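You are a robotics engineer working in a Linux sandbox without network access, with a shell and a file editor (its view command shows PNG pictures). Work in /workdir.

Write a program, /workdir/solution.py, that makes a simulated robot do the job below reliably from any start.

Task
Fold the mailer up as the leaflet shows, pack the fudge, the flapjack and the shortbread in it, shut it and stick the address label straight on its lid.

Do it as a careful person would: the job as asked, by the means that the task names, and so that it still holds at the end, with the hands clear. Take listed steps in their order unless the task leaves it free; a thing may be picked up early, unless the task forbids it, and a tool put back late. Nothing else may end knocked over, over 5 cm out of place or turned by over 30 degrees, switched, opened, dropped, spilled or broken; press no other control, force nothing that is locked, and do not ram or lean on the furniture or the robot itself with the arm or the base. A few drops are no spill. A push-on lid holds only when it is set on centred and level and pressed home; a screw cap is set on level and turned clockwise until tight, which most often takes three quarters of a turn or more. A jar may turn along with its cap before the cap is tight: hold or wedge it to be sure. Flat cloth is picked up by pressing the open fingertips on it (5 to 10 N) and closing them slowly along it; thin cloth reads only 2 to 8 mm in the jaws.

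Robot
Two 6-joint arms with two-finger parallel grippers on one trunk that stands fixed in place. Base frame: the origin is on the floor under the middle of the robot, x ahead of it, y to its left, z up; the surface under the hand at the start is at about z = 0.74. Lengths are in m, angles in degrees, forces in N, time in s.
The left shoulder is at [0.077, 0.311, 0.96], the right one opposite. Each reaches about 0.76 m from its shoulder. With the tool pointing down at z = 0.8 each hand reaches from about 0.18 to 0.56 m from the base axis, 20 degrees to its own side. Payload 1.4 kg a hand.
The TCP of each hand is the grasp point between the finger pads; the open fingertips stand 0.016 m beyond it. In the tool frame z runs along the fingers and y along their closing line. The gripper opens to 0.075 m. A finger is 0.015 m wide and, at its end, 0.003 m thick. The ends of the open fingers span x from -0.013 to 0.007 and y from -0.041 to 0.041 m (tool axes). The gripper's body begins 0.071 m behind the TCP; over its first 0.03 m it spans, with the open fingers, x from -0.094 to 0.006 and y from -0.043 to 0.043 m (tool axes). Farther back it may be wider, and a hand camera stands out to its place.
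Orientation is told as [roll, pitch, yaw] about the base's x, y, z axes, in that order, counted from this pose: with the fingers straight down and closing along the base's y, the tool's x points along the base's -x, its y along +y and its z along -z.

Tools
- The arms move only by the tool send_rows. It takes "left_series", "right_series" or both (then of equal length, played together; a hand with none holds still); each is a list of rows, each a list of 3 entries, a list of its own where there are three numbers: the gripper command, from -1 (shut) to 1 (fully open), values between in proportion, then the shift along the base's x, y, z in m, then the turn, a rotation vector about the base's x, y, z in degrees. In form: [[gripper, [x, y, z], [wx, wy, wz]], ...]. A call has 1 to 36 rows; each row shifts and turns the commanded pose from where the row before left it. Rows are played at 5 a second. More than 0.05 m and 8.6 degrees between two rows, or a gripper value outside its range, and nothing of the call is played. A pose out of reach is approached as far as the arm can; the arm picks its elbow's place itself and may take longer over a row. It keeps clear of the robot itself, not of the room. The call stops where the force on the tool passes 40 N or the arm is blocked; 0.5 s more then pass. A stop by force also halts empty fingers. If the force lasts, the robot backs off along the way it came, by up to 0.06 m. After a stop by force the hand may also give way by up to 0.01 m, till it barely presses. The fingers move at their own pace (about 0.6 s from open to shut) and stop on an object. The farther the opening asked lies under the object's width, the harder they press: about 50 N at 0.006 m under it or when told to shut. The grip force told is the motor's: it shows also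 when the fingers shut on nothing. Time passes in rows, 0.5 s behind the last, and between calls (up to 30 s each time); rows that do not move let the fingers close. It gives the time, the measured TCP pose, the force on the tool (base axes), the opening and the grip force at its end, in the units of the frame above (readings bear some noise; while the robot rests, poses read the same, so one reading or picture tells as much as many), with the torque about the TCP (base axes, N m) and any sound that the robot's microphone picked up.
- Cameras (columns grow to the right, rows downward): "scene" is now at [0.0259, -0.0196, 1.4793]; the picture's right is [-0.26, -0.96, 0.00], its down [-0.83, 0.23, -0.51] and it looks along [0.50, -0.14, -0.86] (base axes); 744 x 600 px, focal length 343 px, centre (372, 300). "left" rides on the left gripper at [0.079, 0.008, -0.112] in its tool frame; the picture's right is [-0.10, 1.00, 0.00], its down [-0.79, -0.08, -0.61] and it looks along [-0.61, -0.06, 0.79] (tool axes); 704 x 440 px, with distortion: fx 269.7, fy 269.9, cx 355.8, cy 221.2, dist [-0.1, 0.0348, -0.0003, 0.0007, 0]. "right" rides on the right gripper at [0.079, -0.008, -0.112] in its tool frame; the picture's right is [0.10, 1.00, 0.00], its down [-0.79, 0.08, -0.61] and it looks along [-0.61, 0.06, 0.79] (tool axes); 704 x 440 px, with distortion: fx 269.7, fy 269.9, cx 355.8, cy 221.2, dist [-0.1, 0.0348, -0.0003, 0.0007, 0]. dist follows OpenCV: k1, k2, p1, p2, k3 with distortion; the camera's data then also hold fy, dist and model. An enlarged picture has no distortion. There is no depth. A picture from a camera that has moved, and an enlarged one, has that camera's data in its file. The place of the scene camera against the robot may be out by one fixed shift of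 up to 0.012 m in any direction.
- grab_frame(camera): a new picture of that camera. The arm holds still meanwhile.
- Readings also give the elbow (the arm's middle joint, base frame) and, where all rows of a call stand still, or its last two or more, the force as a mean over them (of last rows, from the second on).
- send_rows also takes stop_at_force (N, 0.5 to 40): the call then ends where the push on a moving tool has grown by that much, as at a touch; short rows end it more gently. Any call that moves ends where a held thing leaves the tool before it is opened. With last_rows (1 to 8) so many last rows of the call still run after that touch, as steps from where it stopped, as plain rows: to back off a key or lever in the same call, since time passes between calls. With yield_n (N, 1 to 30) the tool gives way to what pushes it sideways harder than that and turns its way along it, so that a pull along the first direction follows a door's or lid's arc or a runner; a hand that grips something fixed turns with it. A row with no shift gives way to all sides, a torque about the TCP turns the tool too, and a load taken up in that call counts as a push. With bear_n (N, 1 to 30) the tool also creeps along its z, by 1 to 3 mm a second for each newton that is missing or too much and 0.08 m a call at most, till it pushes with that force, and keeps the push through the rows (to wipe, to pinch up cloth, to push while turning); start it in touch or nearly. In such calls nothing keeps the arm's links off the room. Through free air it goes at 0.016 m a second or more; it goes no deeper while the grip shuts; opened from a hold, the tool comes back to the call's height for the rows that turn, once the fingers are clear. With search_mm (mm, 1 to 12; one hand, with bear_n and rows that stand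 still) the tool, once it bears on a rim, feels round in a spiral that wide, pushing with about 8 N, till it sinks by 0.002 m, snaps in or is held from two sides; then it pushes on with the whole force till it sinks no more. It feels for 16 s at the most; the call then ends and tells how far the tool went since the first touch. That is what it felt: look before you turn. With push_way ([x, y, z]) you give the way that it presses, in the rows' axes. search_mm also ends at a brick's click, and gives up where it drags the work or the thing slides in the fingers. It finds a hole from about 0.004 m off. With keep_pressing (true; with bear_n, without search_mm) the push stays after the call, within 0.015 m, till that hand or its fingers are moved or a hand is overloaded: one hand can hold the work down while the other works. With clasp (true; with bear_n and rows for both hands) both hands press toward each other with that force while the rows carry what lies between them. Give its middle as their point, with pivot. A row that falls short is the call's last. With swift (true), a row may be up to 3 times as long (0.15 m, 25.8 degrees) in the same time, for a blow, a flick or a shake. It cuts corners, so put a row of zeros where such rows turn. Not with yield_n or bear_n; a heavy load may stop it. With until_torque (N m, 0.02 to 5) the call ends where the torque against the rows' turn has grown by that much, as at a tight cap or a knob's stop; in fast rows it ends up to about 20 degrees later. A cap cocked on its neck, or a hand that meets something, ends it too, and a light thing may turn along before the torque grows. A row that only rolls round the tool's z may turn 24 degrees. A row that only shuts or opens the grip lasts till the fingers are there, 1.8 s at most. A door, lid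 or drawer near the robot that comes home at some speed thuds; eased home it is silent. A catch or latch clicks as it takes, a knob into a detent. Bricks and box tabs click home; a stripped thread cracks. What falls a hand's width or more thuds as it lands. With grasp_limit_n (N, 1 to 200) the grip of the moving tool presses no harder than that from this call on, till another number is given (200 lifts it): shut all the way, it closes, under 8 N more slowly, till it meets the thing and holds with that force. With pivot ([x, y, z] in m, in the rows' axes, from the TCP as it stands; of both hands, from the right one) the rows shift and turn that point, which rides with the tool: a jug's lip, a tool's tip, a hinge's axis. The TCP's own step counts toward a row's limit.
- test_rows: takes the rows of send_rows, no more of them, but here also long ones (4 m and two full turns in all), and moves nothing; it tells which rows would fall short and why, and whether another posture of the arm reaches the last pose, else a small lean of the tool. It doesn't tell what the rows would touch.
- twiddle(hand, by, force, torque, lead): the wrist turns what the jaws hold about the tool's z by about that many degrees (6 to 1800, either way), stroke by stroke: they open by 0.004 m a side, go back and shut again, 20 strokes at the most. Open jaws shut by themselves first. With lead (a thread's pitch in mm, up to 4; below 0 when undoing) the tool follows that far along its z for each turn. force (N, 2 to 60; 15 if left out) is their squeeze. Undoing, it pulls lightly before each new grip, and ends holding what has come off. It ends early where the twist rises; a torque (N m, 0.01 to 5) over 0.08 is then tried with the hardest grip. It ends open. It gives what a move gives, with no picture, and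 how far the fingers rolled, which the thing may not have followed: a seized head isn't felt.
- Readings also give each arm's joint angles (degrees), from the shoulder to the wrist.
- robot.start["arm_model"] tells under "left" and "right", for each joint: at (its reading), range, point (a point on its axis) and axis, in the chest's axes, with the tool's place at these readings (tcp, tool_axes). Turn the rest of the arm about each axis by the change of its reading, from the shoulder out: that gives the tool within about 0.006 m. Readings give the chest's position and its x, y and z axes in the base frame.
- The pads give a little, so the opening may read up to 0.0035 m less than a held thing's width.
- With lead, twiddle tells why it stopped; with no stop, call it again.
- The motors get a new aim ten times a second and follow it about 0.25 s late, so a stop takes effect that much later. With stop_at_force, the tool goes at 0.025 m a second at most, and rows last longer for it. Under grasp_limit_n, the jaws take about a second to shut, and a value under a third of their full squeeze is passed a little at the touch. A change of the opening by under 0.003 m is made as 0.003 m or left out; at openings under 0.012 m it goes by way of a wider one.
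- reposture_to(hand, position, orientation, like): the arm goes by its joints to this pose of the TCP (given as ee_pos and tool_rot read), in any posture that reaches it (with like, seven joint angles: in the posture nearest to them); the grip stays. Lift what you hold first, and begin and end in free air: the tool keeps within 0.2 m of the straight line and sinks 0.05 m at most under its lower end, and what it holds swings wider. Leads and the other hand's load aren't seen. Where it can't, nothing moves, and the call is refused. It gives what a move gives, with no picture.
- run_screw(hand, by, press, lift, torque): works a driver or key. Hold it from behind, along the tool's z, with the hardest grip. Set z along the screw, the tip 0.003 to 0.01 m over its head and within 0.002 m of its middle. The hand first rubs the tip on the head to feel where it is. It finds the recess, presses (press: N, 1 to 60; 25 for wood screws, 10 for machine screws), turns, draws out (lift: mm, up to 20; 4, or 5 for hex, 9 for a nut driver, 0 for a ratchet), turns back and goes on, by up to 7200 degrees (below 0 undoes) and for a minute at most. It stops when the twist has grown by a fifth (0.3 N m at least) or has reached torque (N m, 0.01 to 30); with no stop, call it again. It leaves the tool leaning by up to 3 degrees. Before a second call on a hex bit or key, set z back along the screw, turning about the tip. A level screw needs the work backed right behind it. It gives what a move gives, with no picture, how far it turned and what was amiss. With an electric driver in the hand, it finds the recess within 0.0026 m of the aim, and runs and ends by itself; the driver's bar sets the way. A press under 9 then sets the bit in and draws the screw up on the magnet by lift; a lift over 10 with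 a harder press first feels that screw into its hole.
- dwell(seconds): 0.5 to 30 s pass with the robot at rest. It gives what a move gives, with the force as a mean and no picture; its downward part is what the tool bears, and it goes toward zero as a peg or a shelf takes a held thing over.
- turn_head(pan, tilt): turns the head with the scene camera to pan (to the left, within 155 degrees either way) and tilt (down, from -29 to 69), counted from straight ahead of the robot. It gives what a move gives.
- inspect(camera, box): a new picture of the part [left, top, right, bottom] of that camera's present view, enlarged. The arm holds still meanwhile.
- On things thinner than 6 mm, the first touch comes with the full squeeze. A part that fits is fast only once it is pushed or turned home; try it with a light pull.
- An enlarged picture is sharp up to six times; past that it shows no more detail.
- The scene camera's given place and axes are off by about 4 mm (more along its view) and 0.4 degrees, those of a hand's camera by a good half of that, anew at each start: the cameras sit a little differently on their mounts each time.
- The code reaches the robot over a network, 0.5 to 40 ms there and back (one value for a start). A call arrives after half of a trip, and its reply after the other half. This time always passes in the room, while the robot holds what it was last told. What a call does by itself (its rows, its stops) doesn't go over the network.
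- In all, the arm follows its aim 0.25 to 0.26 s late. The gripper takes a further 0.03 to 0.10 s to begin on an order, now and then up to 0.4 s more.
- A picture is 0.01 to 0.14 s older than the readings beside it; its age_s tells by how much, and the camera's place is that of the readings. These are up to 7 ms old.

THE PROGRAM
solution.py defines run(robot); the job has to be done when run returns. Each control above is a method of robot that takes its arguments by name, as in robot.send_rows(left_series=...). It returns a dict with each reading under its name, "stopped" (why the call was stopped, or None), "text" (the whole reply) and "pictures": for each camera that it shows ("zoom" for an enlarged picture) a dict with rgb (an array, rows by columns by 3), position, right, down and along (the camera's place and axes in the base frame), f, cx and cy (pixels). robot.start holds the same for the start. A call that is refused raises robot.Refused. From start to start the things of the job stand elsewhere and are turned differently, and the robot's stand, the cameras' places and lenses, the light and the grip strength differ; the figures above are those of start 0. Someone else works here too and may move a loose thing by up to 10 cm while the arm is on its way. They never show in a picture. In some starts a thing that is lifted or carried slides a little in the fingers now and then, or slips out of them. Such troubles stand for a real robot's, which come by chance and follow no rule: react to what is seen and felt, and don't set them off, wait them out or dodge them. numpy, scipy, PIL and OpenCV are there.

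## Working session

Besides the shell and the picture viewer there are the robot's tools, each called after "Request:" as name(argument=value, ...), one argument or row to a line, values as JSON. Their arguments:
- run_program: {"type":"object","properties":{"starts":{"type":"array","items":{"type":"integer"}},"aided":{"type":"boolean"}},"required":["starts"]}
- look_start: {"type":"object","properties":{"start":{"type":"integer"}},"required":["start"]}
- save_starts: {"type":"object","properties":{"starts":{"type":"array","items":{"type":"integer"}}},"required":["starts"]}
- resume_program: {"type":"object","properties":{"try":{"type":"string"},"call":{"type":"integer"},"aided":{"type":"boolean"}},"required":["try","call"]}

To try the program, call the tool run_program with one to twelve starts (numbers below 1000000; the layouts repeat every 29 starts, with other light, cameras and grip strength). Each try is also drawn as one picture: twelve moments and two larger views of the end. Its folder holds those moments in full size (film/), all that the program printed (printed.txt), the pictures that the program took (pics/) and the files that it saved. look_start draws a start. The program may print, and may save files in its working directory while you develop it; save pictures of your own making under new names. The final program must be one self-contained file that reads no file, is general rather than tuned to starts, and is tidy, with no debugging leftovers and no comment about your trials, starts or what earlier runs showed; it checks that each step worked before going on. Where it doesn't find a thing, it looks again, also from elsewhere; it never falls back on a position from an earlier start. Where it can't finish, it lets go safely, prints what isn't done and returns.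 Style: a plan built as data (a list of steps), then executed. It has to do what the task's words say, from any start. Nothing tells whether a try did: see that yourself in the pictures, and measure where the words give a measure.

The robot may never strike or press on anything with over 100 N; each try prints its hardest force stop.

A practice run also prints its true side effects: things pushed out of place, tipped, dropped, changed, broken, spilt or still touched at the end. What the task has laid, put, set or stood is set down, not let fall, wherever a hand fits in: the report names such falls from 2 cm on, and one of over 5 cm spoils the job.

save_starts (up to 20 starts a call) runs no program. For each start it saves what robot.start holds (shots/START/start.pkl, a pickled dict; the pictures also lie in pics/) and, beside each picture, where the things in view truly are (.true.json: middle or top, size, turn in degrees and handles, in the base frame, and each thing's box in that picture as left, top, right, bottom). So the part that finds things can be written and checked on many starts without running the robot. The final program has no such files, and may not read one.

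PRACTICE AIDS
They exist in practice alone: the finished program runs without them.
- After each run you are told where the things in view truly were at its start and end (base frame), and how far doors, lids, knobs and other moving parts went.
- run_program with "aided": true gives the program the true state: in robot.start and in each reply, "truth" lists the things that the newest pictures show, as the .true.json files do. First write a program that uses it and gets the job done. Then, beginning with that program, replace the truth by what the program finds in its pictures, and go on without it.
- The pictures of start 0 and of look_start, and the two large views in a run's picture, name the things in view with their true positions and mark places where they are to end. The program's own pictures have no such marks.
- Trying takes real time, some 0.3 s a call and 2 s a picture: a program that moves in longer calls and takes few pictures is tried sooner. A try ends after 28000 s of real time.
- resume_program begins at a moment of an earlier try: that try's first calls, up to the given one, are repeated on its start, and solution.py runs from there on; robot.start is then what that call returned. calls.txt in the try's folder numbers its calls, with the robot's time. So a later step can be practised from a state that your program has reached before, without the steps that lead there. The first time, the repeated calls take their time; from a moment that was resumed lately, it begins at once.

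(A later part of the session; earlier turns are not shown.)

```bash
cd /workdir && sed -n 1,345p src/d_job.py
```

```text
# ---------------------------------------------------------------- the job
WORK_X = 368
WALL = 68.7
LID, FLAP = 131, 249.4
LID_TOP = 70
SOLE = V(.7, 0, 18.5)       # on the level of the fingers' lowest corner, under the middle of a sweet that is held at 30 degrees


def finger(hand, width):
    """The tip of the finger that faces the lid, when the hand stands over the front wall with its camera outward."""
    return V(-2, -SIDE[hand] * (width / 2 + 1.5), 16)


class Job(Rig):
    def survey(self):
        """Finds the mailer, learns the arms' errors on it, and notes what stands round it."""
        self.park()
        self.take(self.robot.turn_head(pan=0, tilt=60))
        self.find_blank(ez=10, wx=.4, wy=.4)
        self.calibrate()
        self.stand_aside(*SIDE)
        sweets, label = [self.locate_sweet(name) for name in TINTS], self.locate_label()
        self.blocks = [Block(sweet.middle, sweet.way, size) for sweet in sweets for size in (V(120, 88, BOARD), SWEET + BOARD * Z)]
        self.blocks.append(Block(label.middle + 38 * label.way, label.way, FEEDER))
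        self.park()

    def locate_sweet(self, name):
        return self.search(name, 'left', lambda view, centre, radius: find_sweet(view, name, centre, radius, TABLE + BOARD), V(440, 270), 360)

    def locate_label(self):
        return self.search('label', 'right', lambda view, centre, radius: find_label(view, centre, radius, TABLE + FEEDER[2]), V(410, -400), 280)

    # ------------------------------------------------------------ the front and back walls
    def front_pinch(self, hand, x, lean, tilt, width, press=17, jaws=None):
        """One fingertip in the front crease, with the jaws that wide."""
        s = SIDE[hand]
        R = spin(X, -tilt) @ spin(Y, s * lean) @ axes(-Z, s * X)
        return Aim(V(s * x, FRONT + 1.5, CARD), R, width if jaws is None else jaws, finger(hand, width) + 7 * X, -press * Z)

    def best_pinch(self):
        """The hand, the place along the front wall and the least lean that reach it well; and how well they do."""
        def ease(style):
            return self.ease(style[0], [self.front_pinch(*style, -2, OPEN).moved(-6 * Y), self.front_pinch(*style, -2, OPEN, 0).moved(70 * Z),
                                        self.front_pinch(*style, 50, 64)])

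        style = max(((hand, x, lean) for lean in (15, 25, 35, 45) for x in (40, -40, 70, -70) for hand in SIDE), key=lambda style: min(ease(style), 6))
        return style, ease(style)

    def drag(self, y):
        """Drags the flat mailer toward the working place under two fingertips."""
        hand = 'left' if self.box['y'] > 0 else 'right'
        on = Aim(V(SIDE[hand] * 30, -20, CARD), spin(Y, SIDE[hand] * 25) @ axes(-Z, SIDE[hand] * X), OPEN, TIP + 7 * X)
        by = np.clip(V(WORK_X + 35 - self.box['x'], y - self.box['y'], 0), -50, 50) @ self.frame.R
        pull = 5 * unit(by) - 14 * Z
        self.move({hand: [on.moved(70 * Z), on.moved(15 * Z)]})
        self.move({hand: [on, on._replace(force=-7 * Z), on._replace(force=-14 * Z), on._replace(force=pull), on.moved(by, force=pull)]}, step=10, rest=1)
        self.move({hand: [on.moved(by, force=-7 * Z), on.moved(by), on.moved(by + 80 * Z)]})
        self.park(hand)

    def work_lane(self):
        """The y at which the flat mailer can be drawn near and swung up."""
        return self.lane(WORK_X, -70, [(243 * s, y, z) for s in (1, -1) for y, z in ((-120, 0), (-90, 0), (70, 0), (95, 50))] + [(-258, -10, 16)])

    def hover_over_front(self):
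        """Brings a hand over the front wall of the flat mailer. Gives how it is to pinch it."""
        for _ in range(6):
            self.find_blank()
            expected, (style, ease) = self.frame, self.best_pinch()
            if ease < 2:
                self.drag(self.work_lane())
                continue
            self.move({style[0]: [self.front_pinch(*style, -2, OPEN, 0).moved(up * Z) for up in (100, 55)]}, rest=1)
            self.find_blank()
            if norm(self.frame.origin - expected.origin) < 10 and self.frame.R[0] @ expected.R[0] > cos(4):
                return style
            self.park(style[0])
        raise Trouble('no hand has got over the front wall')

    def tip_front(self, style):
        """Pinches the front wall from its crease to its edge and tips it up by one stroke; a flat wall is given time to yield."""
        hand = style[0]

        def pinch(*how, **more):
            return self.front_pinch(*style, *how, **more)

        self.look_down(hand)
        self.move({hand: [pinch(-2, OPEN, 0).moved(14 * Z)]})
        self.settle(hand)
        self.move({hand: [pinch(-2, OPEN, press) for press in (0, 6, 12, 17)]}, step=7, rest=1)
        self.move({hand: [pinch(-2, WALL * cos(self.box['front']) + 1, jaws=44)]}, rest=5, grasp_limit_n=14)
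        span = self.arm[hand].width
        for tilt, rest in ((13, 10), (18, 10), (50, 1)) if self.box['front'] < 10 else ((50, 1),):
            self.move({hand: [pinch(tilt, span, jaws=44)]}, turn=4.5, rest=rest)
            if span > 58 and self.arm[hand].width < span - 8:
                break
        else:
            self.box['front'] = 21 + .6 * self.box['front']
        back = .7 * tilt
        self.move({hand: [pinch(back, span, 12, 44), pinch(back, OPEN, 12), pinch(back, OPEN, 8), pinch(back / 3, OPEN, 3),
                          pinch(-2, OPEN, 0).moved(35 * Z)]}, rest=1)

    def raise_front(self):
        """Tips the front wall up till it can be taken by its faces."""
        style = self.hover_over_front()
        for _ in range(8):
            if self.box['front'] < 40:
                self.tip_front(style)
        self.look_down(style[0], front=8)
        self.move({style[0]: [self.aim(style[0]).moved(70 * Z)]})
        if self.box['front'] < 34:
            raise Trouble('the front wall does not come up')

    def draw_in(self):
        """Draws the mailer by its front wall to the working place, and squares it there."""
        y = self.work_lane()

        def ease(style):
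            aims = [self.wall_pinch(*style, OPEN, 5), self.wall_pinch(*style, 0), self.wall_pinch(*style, OPEN, 5).moved(70 * Z)]
            return min(self.ease(style[0], aims), self.ease(style[0], aims, frame_at(WORK_X, y)))

        styles = [(hand, x, 10, lean) for hand in (self.nearer_hand(y), *SIDE) for lean in (25, 35, 45) for x in (70, 40, -40, -70)]
        style = max(styles, key=lambda style: min(ease(style), 3))
        self.park(OTHER[style[0]])
        self.grip_front(*style)
        self.slide(style[0], x=WORK_X, y=y, yaw=-90)
        if style != styles[0]:
            self.free_front()

    def wall_pinch(self, hand, x, z, lean, width, gap=0):
        """Fingers astride the upright front wall, with the one inside at a gap from it."""
        s = SIDE[hand]
        return Aim(V(s * x, FRONT + 3 + gap, z), spin(X, -3) @ spin(Y, s * lean) @ axes(-Z, s * X), width, finger(hand, max(width, CARD)))

    def grip_front(self, hand, x=70, z=10, lean=32):
        """Sets one fingertip in the front crease and closes the other on the wall, which stands it upright."""
        def pinch(*how):
            return self.wall_pinch(hand, x, z, lean, *how)

        wide = min(WALL * cos(self.box['front']) + 24, OPEN)
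        self.move({hand: [pinch(wide, 5).moved((130 - z) * Z), pinch(wide, 5).moved((80 - z) * Z)]})
        self.move({hand: [pinch(wide, 5)] + [pinch(width) for width in np.arange(wide - 12, 8, -7)] + [pinch(0)]}, step=25, rest=2, grasp_limit_n=200)
        self.check_card('the front wall', hand)
        self.box['front'] = 93.
        self.attach(hand, 'front')
        self.box['front'] = 90.
        self.move({hand: [self.carry(hand)]})

    def release_front(self, hand):
        """Opens the outer finger only, so that the wall springs back without moving the mailer, and lifts the hand."""
        inner = self.aim(hand).about(finger(hand, CARD))._replace(force=np.zeros(3))
        self.box['front'] = 89. if self.box['outerR'] else 84. if self.box['outerL'] else 46.
        widths = np.arange(13, 30 if self.box['outerL'] else OPEN, 8)
        self.move({hand: [inner.moved(min(width / 8, 5) * Y, width=width, at=finger(hand, width)) for width in widths]}, rest=1)
        self.move({hand: [self.aim(hand).moved(V(SIDE[hand] * 20, 0, 105 - inner.point[2]))]})
        del self.grips[hand]

    def hold_front(self, hand, *how):
        """Has that hand hold the front wall, unless it does so already."""
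        if hand not in self.grips:
            self.free_front()
            self.look(front=5, back=10, lid=6)
            self.grip_front(hand, *how)

    def free_front(self):
        for hand in list(self.grips):
            self.release_front(hand)
        self.park()

    def let_go(self, hand, back):
        """Opens the jaws and draws them off along the fingers."""
        free = self.aim(hand)._replace(width=30, force=np.zeros(3))
        self.move({hand: [free]}, rest=1)
        self.move({hand: [free.moved(-back * free.R[:, 2])]})

    def slide(self, hand, **place):
        """Draws the mailer over the table by the wall in that hand."""
        start, end = (V(box['x'], box['y'], box['yaw']) for box in (self.box, dict(self.box, **place)))
        path = [self.carry(hand, x=x, y=y, yaw=yaw).moved(8 * Z) for x, y, yaw in (start, self.waypoint(start, end), end)]
        self.move({hand: path + [self.carry(hand, **place)]}, step=25, turn=4, rest=1)
        self.box.update(place)
        self.shift((self.now(hand).point - self.aim(hand).point) * V(1, 1, 0))

    @staticmethod
    def nearer_hand(y):
        return 'left' if y > 8 else 'right'

    def fold_back(self):
        """Pins the back wall to the table, and swings the base over it by the front wall."""
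        hand = next(iter(self.grips), self.nearer_hand(self.box['y']))
        other, s = OTHER[hand], SIDE[hand]
        self.hold_front(hand, 70, 10, 25)
        self.slide(hand, x=308, yaw=-90)

        def swing(up, wall, across, along):
            force = across * V(0, sin(up), cos(up)) + along * V(0, cos(up), -sin(up))
            return self.carry(hand, pitch=-up, front=wall - up).moved(2 * BACK * V(0, 1 - cos(up), sin(up)), force=force)

        pin = Aim(V(-s * 70, BACK + 56, CARD), spin(X, -12) @ spin(Y, -s * 25) @ axes(-Z, -s * X))
        self.move({other: [pin.moved(90 * Z), pin.moved(15 * Z)]})
        self.move({other: [pin, pin._replace(force=-14 * Z)]}, step=8, rest=1)
        self.move({hand: [swing(up, 90 + up / 8, 2 + up / 30, 1) for up in (15, 30, 45, 60, 75, 93)]}, step=20, rest=1)
        self.insist(hand, Y)
        across = self.aim(hand).force[1]
        self.move({hand: [swing(93, 101, across, 12)]}, rest=1)
        self.move({other: [pin, pin.moved(V(-s * 20, 10, 30)), pin.moved(V(-s * 120, 10, 130))]})
        self.move({hand: [swing(up, 102, across, along) for up, along in ((102, 10), (115, 7), (128, 5), (140, 5))]}, step=20, rest=1)
        self.wait(10)
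        back = (125, 2.5, 3), (105, 1.5, 3), (85, 0, 2), (60, 0, 0), (40, 0, 0), (20, 0, 0), (0, 0, 0)
        self.move({hand: [swing(up, 90 + up / 12, across, along) for up, across, along in back]}, step=20, rest=1)
        self.box['back'] = 65.
        self.slide(hand, x=WORK_X + 7)
        self.park(other)
        self.look([dict(back=back) for back in (65., 45., 20.)], back=6, lid=3, front=3, bearL=5, bearR=5)
        if self.box['back'] < 45:
            raise Trouble('the back wall has not stayed up')

    def set_back(self):
        """Bends the back wall nearly flat onto the base by its ear, so that it stays upright afterwards."""
        hand, other, s, ear = 'left', 'right', -1, 'bearL'
        grip = Aim(V(s * 130, BACK + 44, CARD / 2), axes(V(-s * cos(55), -sin(55), 0), Y))

        def bend(wall, kink=0, force=0):
            return self.on(ear, grip, back=wall, **{ear: -kink}).about(TIP - 20 * Z)._replace(force=-force * Z)

        self.hold_front(other)
        self.slide(other, x=WORK_X + 7, y=self.lane(WORK_X + 7, self.box['y'], [(s * 268, y, 42) for y in (-20, 10, 40)]), yaw=-90)
        astride = bend(self.box['back'] + 7)._replace(width=40)
        self.move({hand: [astride.moved(V(s * 90, 0, 70)), astride.moved(-45 * astride.R[:, 2])]})
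        self.settle(hand)
        self.move({hand: [astride, astride._replace(width=0)]}, step=15, rest=1, grasp_limit_n=200)
        self.check_card('the back ear', hand)
        self.release_front(other)
        self.park(other)
        arc = (80, 0, 4), (100, 0, 6), (120, 0, 8), (138, 14, 12), (147, 34, 16), (155, 54, 19)
        self.move({hand: [bend(*each) for each in arc]}, turn=5, rest=1)
        self.insist(hand, -Z, 2, 6)
        self.wait(10)
        self.move({hand: [bend(wall, kink, force / 2) for wall, kink, force in arc[-2:1:-1]] + [bend(105), bend(90)]}, turn=5, rest=1)
        self.let_go(hand, 60)
        self.move({hand: [self.aim(hand).moved(V(s * 90, -20, 40))]})
        self.park()
        self.box.update(front=42., **{ear: -20.})
        self.look([dict(back=back) for back in (90., 75.)], back=6, lid=3, front=8, bearL=8, bearR=8)
        if self.box['back'] < 78:
            raise Trouble('the back wall does not stand upright')

    # ------------------------------------------------------------ the side walls
    def fold_ears(self, hand):
        """Brings that side of the mailer where the hand has room, and turns its two ears in."""
        s, side, other = SIDE[hand], 'LR'[SIDE[hand] > 0], OTHER[hand]
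        self.hold_front(other, *((50, 40, 40) if self.box['outerL'] else (70, 10, 32)))
        reach = [(s * x, y, z) for x, z in ((256, 16), (322, 60)) for y in (-40, 0, 30)]
        self.slide(other, x=380, y=self.lane(380, 0 if s > 0 else self.box['y'], reach), yaw=-90)
        self.look(back=5, lid=3, **{'bear' + side: 10})
        self.fold_ear(hand, 'back')
        if s < 0:
            self.draw_back_up(hand)
        self.fold_ear(hand, 'front')
        self.park(hand)
        self.look(back=5, lid=3, **{'bear' + side: 10, 'fear' + side: 10})

    def fold_ear(self, hand, wall):
        """Pushes an ear well past square with the shut fingers."""
        s = SIDE[hand]
        name = wall[0] + 'ear' + 'LR'[s > 0]

        def push(angle, off=5, force=0):
            face = self.on(name, Aim(V(s * 140, (BACK + 32) * (1 if wall == 'back' else -1), -off), np.eye(3), force=force * Z), **{name: angle})
            if wall == 'front':
                return face._replace(R=spin(Y, s * 38) @ axes(-Z, s * X))
            return face._replace(R=spin(Z, -s * .4 * angle) @ spin(Y, s * 42) @ axes(-Z, -Y))

        first = int(min(self.box[name], 0))
        start = push(first, 22)
        self.move({hand: [start.moved(V(s * 70, 0, 90)), start.moved(V(s * 30, 0, 30)), start]})
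        self.move({hand: [push(angle, force=.5 + angle / 100) for angle in np.linspace(first, 144 if wall == 'back' else 134, 13)]}, rest=1)
        self.wait(4)
        self.move({hand: [push(angle, off) for angle, off in ((130, 5), (110, 8), (90, 14), (80, 24))]})
        self.move({hand: [self.aim(hand).moved(V(s * 50, -30 * (wall == 'back'), 70))]})
        self.box[name] = 80.

    def draw_back_up(self, hand):
        """Draws the back wall upright by its folded ear."""
        grip = Aim(V(SIDE[hand] * 97, BACK + 31, 33), axes(V(0, -cos(46), -sin(46)), Z))
        astride = self.on('back', grip, back=78).moved(SIDE[hand] * 4 * X, width=42)
        self.move({hand: [astride.moved(-70 * astride.R[:, 2]), astride]})
        self.move({hand: [self.on('back', grip, back=78)]}, rest=2, grasp_limit_n=200)
        self.move({hand: [self.on('back', grip, back=angle) for angle in (84, 96)]}, turn=4, rest=2)
        self.move({hand: [self.on('back', grip, back=88)]})
        self.let_go(hand, 70)

    def roll_side(self, hand):
        """Lifts a side wall, rolls it over the ears and presses its tabs into the slots."""
        s, other = SIDE[hand], OTHER[hand]

        def tip(x, z, lean, width=0, push=(0, 0)):
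            R = spin(X, 15) @ spin(Y, s * lean) @ axes(-Z, -Y)
            return Aim(V(s * x, -20, z), R, width, V(-2, np.sign(R[0, 1]) * -s * (width / 2 + 1.5), 16), V(-s * push[0], 0, push[1]))

        def astride(z, width, inward, down, lean=0):
            aim = tip(101, z, lean, width, (inward, -down))
            return aim._replace(at=aim.at * V(1, -1, 1) + np.sign(aim.at[1]) * 1.5 * Y)

        def braced(force):
            return [self.carry(other)._replace(force=s * force * X)]

        self.hold_front(other, *((50, 40, 40) if self.box['outerL'] else (70, 10, 32)))
        self.move({other: [self.carry(other, roll=-s * 10).moved((98 * sin(10) + 2) * Z)], hand: [tip(262, 110, 28)]})
        self.move({hand: [tip(259, 24, 28), tip(240, 17, 34), tip(225, 16, 42)]}, step=20)
        self.move({hand: [tip(217, 52, 48)], other: [self.carry(other)]}, step=15)
        self.move({hand: [tip(185, 80, 48, 20, (1, 1)), tip(140, 98, 40, 50, (2.5, .5)), tip(92, 108, 25, 70, (4, 0)),
                          tip(68, 100, 18, 70, (5, -3)), tip(52, 84, 14, 66, (5, -6)), tip(50, 68, 12, 62, (4, -7))], other: braced(2)}, step=12, rest=1)
        self.move({hand: [astride(54, 46, 8, 8, 8), astride(42, 40, 8, 10, 3)], other: braced(4)}, step=6, rest=1)
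        self.move({hand: [astride(28, 32, 8, 10, 2), astride(24, 20, 8, 7, 2)]}, step=6, rest=1)
        shut, clicks = astride(27, 9, 0, 0)._replace(width=0), self.clicks
        self.move({hand: [shut], other: braced(0)}, rest=4, grasp_limit_n=200)
        self.move({hand: [shut]}, rest=3, grasp_limit_n=12)
        for force in (8, 15, 21):
            if self.clicks < clicks + 2:
                self.move({hand: [shut._replace(force=-force * Z)]}, rest=2)
        self.move({hand: [shut._replace(width=22, force=-5 * Z)]}, rest=2, grasp_limit_n=200)
        self.let_go(hand, 70)
        ridge = Aim(V(s * 93, -12, 71), axes(-Z, s * X), 40)
        self.move({hand: [ridge.moved(V(s * 10, -10, 28)), ridge.moved(12 * Z)]})
        self.move({hand: [ridge._replace(force=-force * Z) for force in (0, 7, 14, 20)]}, step=8, rest=3)
        self.move({hand: [ridge, ridge.moved(V(s * 10, -10, 40))]})
        self.box.update({name + 'LR'[s > 0]: 90. for name in ('fear', 'bear', 'outer', 'top', 'inner')}, back=89.)
        self.park(hand)
        if self.clicks < clicks + 2:
            raise Trouble('the tabs have not clicked into their slots')

    # ------------------------------------------------------------ packing
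    def bring_to_sweets(self):
        self.hold_front('left', 50, 40, 40)
        nearest = min(block.middle[1] for block in self.blocks[:-1])
        self.slide('left', x=380, y=self.lane(380, np.clip(nearest - 280, -60, 40)), yaw=-90)
        self.free_front()
        self.look(back=2, lid=8, flap=5)

    def astride_sweet(self, sweet):
        """An aim astride a sweet that leans along it, as it must to fit in the mailer later; None if it is out of reach."""
        way = sweet.way * np.sign(sweet.way[1])
        for lean in (0, 4, -4, 8, -8):
            for end in (1, -1):
```

```bash
cd /workdir && sed -n 346,670p src/d_job.py
```

```text
                R = spin(way, -lean) @ axes(-Z * cos(30) - end * way * sin(30), end * way)
                aim = self.frame.into(Aim(sweet.middle, R, 72, SOLE))
                if self.ease('left', [aim.moved(-20 * Z), aim.moved(70 * Z)]) > 1.5:
                    return aim

    def draw_near(self, sweet):
        """Hooks a sweet that lies too far off and draws it toward the robot."""
        out = unit(cross(sweet.way, Z) * np.sign(sweet.way[1]))
        hook = self.frame.into(Aim(sweet.middle + 38 * out, axes(out * sin(42) - Z * cos(42), -out), 0, TIP + 7 * X))
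        by = -80 * out @ self.frame.R
        self.move({'left': [hook.moved(by + 90 * Z), hook.moved(30 * Z)]})
        self.settle('left')
        self.move({'left': [hook, hook.moved(by), hook.moved(by * .85 + 25 * Z), hook.moved(by + 110 * Z)]}, step=12)
        self.stand_aside('left')

    def pick(self, name):
        """Takes a sweet by its long sides. Gives how high above its foot the fingers hold it."""
        hand = 'left'
        self.stand_aside(hand)
        sweet = self.locate_sweet(name)
        for _ in range(4):
            grip = self.astride_sweet(sweet)
            if not grip:
                self.draw_near(sweet)
                sweet = self.locate_sweet(name)
                continue
            self.move({hand: [grip.moved(120 * Z), grip.moved(60 * Z)]}, rest=1)
            expected, sweet = sweet, find_sweet(self.hand_view(hand), name, sweet.middle, 170, TABLE + BOARD)
            if not sweet:
                raise Trouble(f'the {name} is not under the hand')
            grip = self.astride_sweet(sweet)
            if grip and norm(sweet.middle - expected.middle) < 12 and abs(sweet.way @ expected.way) > cos(10):
                break
        else:
            raise Trouble(f'the hand has not got over the {name}')
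        self.move({hand: [grip.moved(22 * Z)]})
        self.settle(hand)
        self.move({hand: [grip, grip.moved(-22 * Z)]}, step=10, rest=1)
        floor = self.now(hand).point[2]
        if floor > BOARD + 9:
            raise Trouble(f'the fingers have not got past the {name}')
        grip = grip.moved((floor + 5 - grip.point[2]) * Z)
        self.move({hand: [grip.moved(4 * Z), grip]})
        self.move({hand: [grip._replace(width=0)]}, rest=3, grasp_limit_n=12)
        height = self.now(hand).point[2] - floor
        self.move({hand: [grip.moved(15 * Z, width=0)]})
        self.check_held(name)
        self.move({hand: [grip.moved(100 * Z, width=0)]})
        return height

    def check_held(self, name):
        if abs(self.arm['left'].width - SWEET[1]) > 7:
            raise Trouble(f'the {name} is not in the jaws')

    def pack(self, name, x):
        """Lays a sweet in the mailer, that far from its middle. The last one goes between the others, which the fingers cannot pass."""
        hand, height = 'left', self.pick(name)
        inside = Aim(V(x, 3, CARD + height if x else CARD + SWEET[2] + 3), axes(V(0, sin(30), -cos(30)), -Y), 0, SOLE)
        over = inside.moved((108 - inside.point[2]) * Z)
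        self.move({hand: [over.moved(V(-190 - x, -30, 8)), over.moved(-10 * Y), over.moved(-22 * Z)]})
        self.check_held(name)
        self.move({hand: [inside.moved(25 * Z)]}, step=20)
        self.settle(hand)
        self.move({hand: [inside.moved(-2 * Z)]}, step=10, rest=1)
        self.check_held(name)
        self.move({hand: [inside._replace(width=55)]}, rest=2)
        self.move({hand: [inside.moved(25 * Z, width=55)]}, step=12)
        self.leave_box()

    def spread(self):
        """Parts the first two sweets with the opening jaws."""
        hand = 'left'
        inside = Aim(V(0, 13, CARD + 3), axes(V(0, sin(38), -cos(38)), -Y), 0, TIP + 7 * X)
        self.move({hand: [inside.moved(V(-150, -40, 110)), inside.moved(V(0, -20, 100)), inside.moved(28 * Z)]}, rest=1)
        self.settle(hand)
        self.move({hand: [inside]}, step=10, rest=1, grasp_limit_n=200)
        self.move({hand: [inside._replace(width=width) for width in (12, 22, 32, 40, 46)]}, rest=1)
        self.move({hand: [inside.moved(25 * Z, width=42)]}, step=12)
        self.leave_box()

    def leave_box(self):
        now = self.aim('left')
        above = now.moved(V(0, -15, 105 - now.point[2]))
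        self.move({'left': [above, above.moved(V(-170, -20, 20))]})

    # ------------------------------------------------------------ shutting
    def bring_to_hands(self):
        self.hold_front('right', 50, 40, 40)
        self.slide('right', x=450, y=self.lane(450, -25), yaw=-90)
        self.free_front()

    def fold_flap(self, hand='right'):
        """Takes the tuck flap by its faces and tips it past square, bearing down on the lid so that the mailer stays put."""
        self.look(lid=8, flap=5)
        s, upright = SIDE[hand], 90 - self.box['back']

        def hold(angle, lid=0, width=0, force=0):
            grip = Aim(V(s * 22, FLAP + 44, CARD / 2), axes(V(-s * sin(33), -cos(33), 0), s * X), width)
            return self.on('flap', grip, lid=upright + lid, flap=angle)._replace(force=-force * Z)

        astride = hold(16, self.box['lid'] - upright, 50).moved(12 * Y)
        self.move({hand: [astride.moved(V(s * 70, -50, 70)), astride.moved(-45 * astride.R[:, 2])]})
        self.settle(hand)
        self.move({hand: [astride, astride.moved(-6 * Y, width=28), hold(12, 4)]}, step=12, rest=2, grasp_limit_n=200)
        self.check_card('the tuck flap', hand)
        self.move({hand: [hold(35, 0, 0, 3), hold(60, -3, 0, 5), hold(80, -6, 0, 5), hold(98, -10, 0, 5)]}, turn=5, rest=1)
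        self.wait(6)
        self.move({hand: [hold(78, -4, 0, 3), hold(56), hold(56, 0, 24), hold(56, 0, 24)]})
        free = self.aim(hand)
        self.move({hand: [free.moved(-35 * free.R[:, 2]), free.moved(V(s * 120, -40, 50))]})
        self.box.update(lid=upright + 2, flap=53.)
        self.park()

    def wing_grip(self, hand, angle, lid=0, width=0):
        s = SIDE[hand]
        wing = 'wing' + 'LR'[s > 0]
        aim = Aim(V(s * 127, LID + 78, CARD / 2), axes(V(-s * cos(37), -sin(37), 0), -Y), width, force=angle / 60 * Z * (width == 0))
        return self.on(wing, aim, **{wing: angle, 'lid': 90 - self.box['back'] + lid})

    def leave_wing(self, hand):
        s, free = SIDE[hand], self.aim(hand)._replace(width=13, force=np.zeros(3))
        clear = free.moved(-34 * free.R[:, 2] + s * 3 * X)
        self.move({hand: [free]}, rest=2)
        self.move({hand: [clear]}, step=15)
        self.move({hand: [clear.moved(V(s * 90, 10, 60), R=spin(Z, s * 45) @ spin(X, -30) @ clear.R)]})

    def lid_point(self, panel, reach, lid, flap=0):
        """A point on the outside of the lid or its flap, that far beyond the crease between them."""
        return self.on(panel, Aim(V(8, FLAP + reach, 0), np.eye(3)), lid=lid, flap=flap).point

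    @staticmethod
    def bracket(point, tilt, width, ahead, down, finger=1):
        """The right hand with its front (1) or back (-1) fingertip at that point."""
        return Aim(point, spin(X, tilt) @ spin(Y, 20) @ axes(-Z, X), width, V(-2, finger * width / 2, 18), V(0, ahead, -down))

    def tuck_wings(self):
        """Turns both wings in at once, so that the mailer itself is not turned, and leads the lid down till they are inside."""
        def both(*steps):
            return {hand: [self.wing_grip(hand, *step) for step in steps] for hand in SIDE}

        def bear(lid, down=0):
            return self.bracket(self.lid_point('flap', 12, lid, 52 + 2 * down), 0, 30, 0, down)

        self.look(lid=8, flap=12)
        astride = both((8, self.box['lid'] + self.box['back'] - 90, 44))
        self.move({hand: [aim.moved(-back * aim.R[:, 2]) for back in (90, 50)] for hand, (aim,) in astride.items()})
        self.settle(*SIDE)
        self.move({hand: [aim, aim._replace(width=0)] for hand, (aim,) in astride.items()}, step=15, rest=2, grasp_limit_n=200)
        self.check_card('a wing', *SIDE)
        self.move(both((25,), (45,), (65,), (80,), (93,)), turn=5, rest=1)
        self.move(both((93, 12), (92, 24), (91, 33)), step=6, turn=4, rest=1)
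        self.box.update(wingL=89., wingR=89., lid=31.)
        self.leave_wing('right')
        self.look(lid=4, flap=8)
        above = bear(self.box['lid'])
        self.move({'right': [above.moved(V(150, -20, 50)), above.moved(V(0, -10, 40)), above.moved(12 * Z)]})
        self.settle('right')
        self.move({'right': [above, bear(32, 2.5)]}, step=6, rest=1)
        self.leave_wing('left')
        for each in (35, 4), (42, 4), (50, 3):
            self.move({'right': [bear(*each)]}, step=5, rest=1)
        self.insist('right', -Z, 3, 4)
        self.wait(3)
        self.move({'right': [bear(40), bear(36).moved(25 * Z), bear(36).moved(V(150, -20, 50))]}, step=25)
        self.box['lid'] = 36.

    def pin_mailer(self):
        """Bears on the left wall's ridge with the left hand, so that the mailer does not slide."""
        for x in (-93, -89, -98):
            ridge = Aim(V(x, -5, 72), spin(Y, -27) @ axes(-Z, -Y))
            self.move({'left': [ridge.moved(V(-50, 0, 60)), ridge.moved(V(-4, 0, 14))]})
            self.settle('left')
            self.move({'left': [ridge._replace(force=-force * Z) for force in (0, 7, 14)]}, step=8, rest=1)
            if self.now('left').point[2] > 65:
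                return
        raise Trouble('the fingers slip off the ridge')

    def tuck_flap(self):
        """Folds the flap with one fingertip, and with the other on the lid lowers the flap's edge behind the front wall."""
        hand = 'right'

        def fold(lid, flap, ahead=0, down=0, reach=42):
            return self.bracket(self.lid_point('flap', reach, lid, flap), max(lid - 46, -3), 60, ahead, down)

        def press(lid, tilt, width, down):
            return self.bracket(self.lid_point('lid', -58, lid), tilt, width, 0, down, -1)

        self.look(lid=6, flap=8)
        self.pin_mailer()
        lid, flap = self.box['lid'] - 2, self.box['flap'] + 3
        above = fold(lid, flap)
        self.move({hand: [above.moved(45 * Z), above.moved(14 * Z)]})
        self.settle(hand)
        self.move({hand: [above]}, step=6)
        for each in ((lid + 50) / 2, 68, 0, 2), (49, 82, 1.2, 2.5), (52, 96, 2.6, 2.8), (53, 106, 3.3, 2.8), (54, 113, 3.6, 2.8):
            self.move({hand: [fold(*each)]}, step=5, rest=1)
        self.insist(hand, Y, 3, 3)
        ahead = self.aim(hand).force[1] - 1
        for each in (59, 113, ahead, 3.5), (64, 113, ahead - .5, 4), (67, 112, ahead - 1, 4):
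            self.move({hand: [fold(*each)]}, step=5, rest=1)
        self.insist(hand, -Z, 3, 3)
        for each in (69, 16, 68, 4), (73, 9, 75, 5), (80, 3, 75, 7):
            self.move({hand: [press(*each)]}, step=5, turn=4, rest=1)
        off = self.aim('left')._replace(force=np.zeros(3))
        self.move({'left': [off, off.moved(V(-15, 0, 20)), off.moved(V(-90, 0, 70))]})
        self.move({hand: [press(92, 0, 75, 10)]}, step=5, turn=4, rest=1)
        self.wait(10)
        light = self.aim(hand)._replace(force=np.zeros(3))
        self.move({hand: [light, light.moved(70 * Z)]}, step=15)
        self.park()
        share = self.look([dict(lid=90., flap=88.), dict(lid=75., flap=85.), dict(lid=70., flap=50.)], lid=4, flap=4)
        if share < .6 or self.box['lid'] < 86 or self.box['flap'] < 80:
            raise Trouble('the lid has not stayed shut')
        self.box.update(lid=91., flap=88.)

    # ------------------------------------------------------------ the label
    @staticmethod
    def label_grip(y, z, pitch, slant, width=0):
        """An aim for the tip of the right hand's lower finger, in the frame of a label that lies level."""
        R = spin(X, -pitch) @ axes(V(-sin(slant), cos(slant), 0), -X)
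        return Aim(V(0, y, z), R, width, V(-2, -np.sign(R[2, 1]) * width / 2, 16))

    def peel_label(self):
        """Pinches the label's overhang and peels it off the feeder. Gives the slant at which the fingers hold it."""
        hand, top = 'right', FEEDER[2]
        self.stand_aside(hand)
        label = self.locate_label()
        for _ in range(3):
            feeder = frame_at(*label.middle[:2], atan(label.way[1], label.way[0]) - 90)
            style = max(((45, 15), (45, 10), (55, 15), (45, 20), (58, 20), (45, 5), (58, 27)), key=lambda style: min(5, self.ease(
                hand, [self.label_grip(y, top + z, *style, 36) for y, z in ((-68, -17), (-70, 40), (-30, 0), (-12, 70))], feeder)))
            self.move({hand: [self.label_grip(-70, top + z, *style, 36) for z in (70, 20)]}, feeder, rest=1)
            expected, label = label, find_label(self.hand_view(hand), label.middle, 170, TABLE + top)
            if not label:
                raise Trouble('the label is not ahead of the hand')
            if norm(label.middle - expected.middle) < 12 and label.way @ expected.way > cos(8):
                break
            self.move({hand: [self.label_grip(-70, top + 70, *style, 36)]}, feeder)
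        feeder = frame_at(*label.middle[:2], atan(label.way[1], label.way[0]) - 90)
        self.move({hand: [self.label_grip(-68, top - 17, *style, 36)]}, feeder)
        self.settle(hand)
        self.move({hand: [self.label_grip(-32, top - 17, *style, 36)]}, feeder, step=12, rest=1)
        self.settle(hand)
        self.move({hand: [self.label_grip(-30, top, *style, 36)]}, feeder, step=6, rest=1)
        self.move({hand: [self.label_grip(-30, top, *style, width) for width in (30, 24, 18, 12, 0)]}, feeder, rest=2, grasp_limit_n=200)
        self.move({hand: [self.label_grip(y, top + z, *style) for y, z in ((-22, 22), (-12, 48), (-12, 70))]}, feeder, step=6, rest=1)
        self.move({hand: [self.label_grip(-12, top + 100, *style)]}, feeder)
        return style[1]

    def stick_label(self):
        """Lays the label on the lid from its far end on, pins it while the fingers slide out, and rubs it down."""
        slant, free = self.peel_label(), 68

        def hold(rise, width=0, back=0):
            return self.label_grip(45 - np.sqrt(free ** 2 - min(rise, 45) ** 2) - back, LID_TOP + rise, 30, slant, width).moved(20 * X)

        def rub(x, y, down=0, along=0):
            return Aim(V(20 + x, y, LID_TOP), spin(X, 12) @ spin(Y, -45) @ axes(-Z, -Y), force=V(0, along, -down))

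        self.move({'right': [hold(100), hold(65)]}, rest=1)
        self.settle('right')
        self.move({'right': [hold(rise) for rise in (42, 30, 18, 6)]}, step=6, rest=1)
        self.move({'left': [rub(-120, 30).moved(110 * Z), rub(-12, 30).moved(40 * Z), rub(-12, 30).moved(12 * Z)]})
        self.move({'left': [rub(-12, 30), rub(-12, 30, 5)]}, step=6, rest=2)
        self.move({'right': [hold(6, 20)]}, rest=2)
        self.move({'right': [hold(6, 20, 45)]}, step=6, rest=1)
        self.move({'right': [hold(6, 20, 45).moved(V(60, -10, 70))]})
        self.park('right')
        for x in (0, -20, 20):
            self.move({'left': [self.aim('left').moved(12 * Z, force=np.zeros(3)), rub(x, 38).moved(12 * Z)]})
            self.move({'left': [rub(x, 38, 5), rub(x, 38, 5), rub(x, 34, 5, -2), rub(x, -42, 5, -2), rub(x, -42, 5)]}, step=10)
        self.move({'left': [rub(20, -42), rub(20, -42).moved(70 * Z)]}, step=15)
        self.park()
        self.look(lid=2)
        middle = self.frame.out(rub(0, 0)).point
        label = find_label(self.zoom(middle, 130), middle, 110, middle[2])
        if not label:
            raise Trouble('the label is not on the lid')
        print(f'The label lies {abs(atan(*(label.way @ self.frame.R)[:2])):.1f} degrees off straight.')


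PLAN = (
    ('find the mailer and the things round it', Job.survey),
    ('raise the front wall', Job.raise_front),
    ('draw the mailer near', Job.draw_in),
    ('raise the back wall', Job.fold_back),
    ('crease the back wall', Job.set_back),
    ('turn in the left ears', Job.fold_ears, 'left'),
    ('roll in the left wall', Job.roll_side, 'left'),
    ('turn in the right ears', Job.fold_ears, 'right'),
    ('roll in the right wall', Job.roll_side, 'right'),
    ('bring the mailer to the sweets', Job.bring_to_sweets),
    ('pack the fudge', Job.pack, 'fudge', 35),
    ('pack the flapjack', Job.pack, 'flapjack', -35),
    ('make room between them', Job.spread),
    ('pack the shortbread', Job.pack, 'shortbread', 0),
    ('bring the mailer between the hands', Job.bring_to_hands),
    ('fold the tuck flap', Job.fold_flap),
    ('tuck in the wings', Job.tuck_wings),
    ('tuck in the flap and shut the lid', Job.tuck_flap),
    ('stick the label on', Job.stick_label),
)
TRIES = 3


def attempt(job, what, step, *details):
    """Carries out a step; after trouble the hands let go and it is begun anew."""
    for _ in range(TRIES):
        try:
            step(job, *details)
            return True
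        except (Trouble, job.robot.Refused) as trouble:
            print(f'Trying to {what}: {trouble}.')
            job.withdraw()
    return False


def run(robot):
    job = Job(robot)
    for k, step in enumerate(PLAN):
        if not attempt(job, *step):
            print('Not done:', '; '.join(what for what, *_ in PLAN[k:]))
            return
    print('The mailer is folded, packed, shut and labelled.')
```

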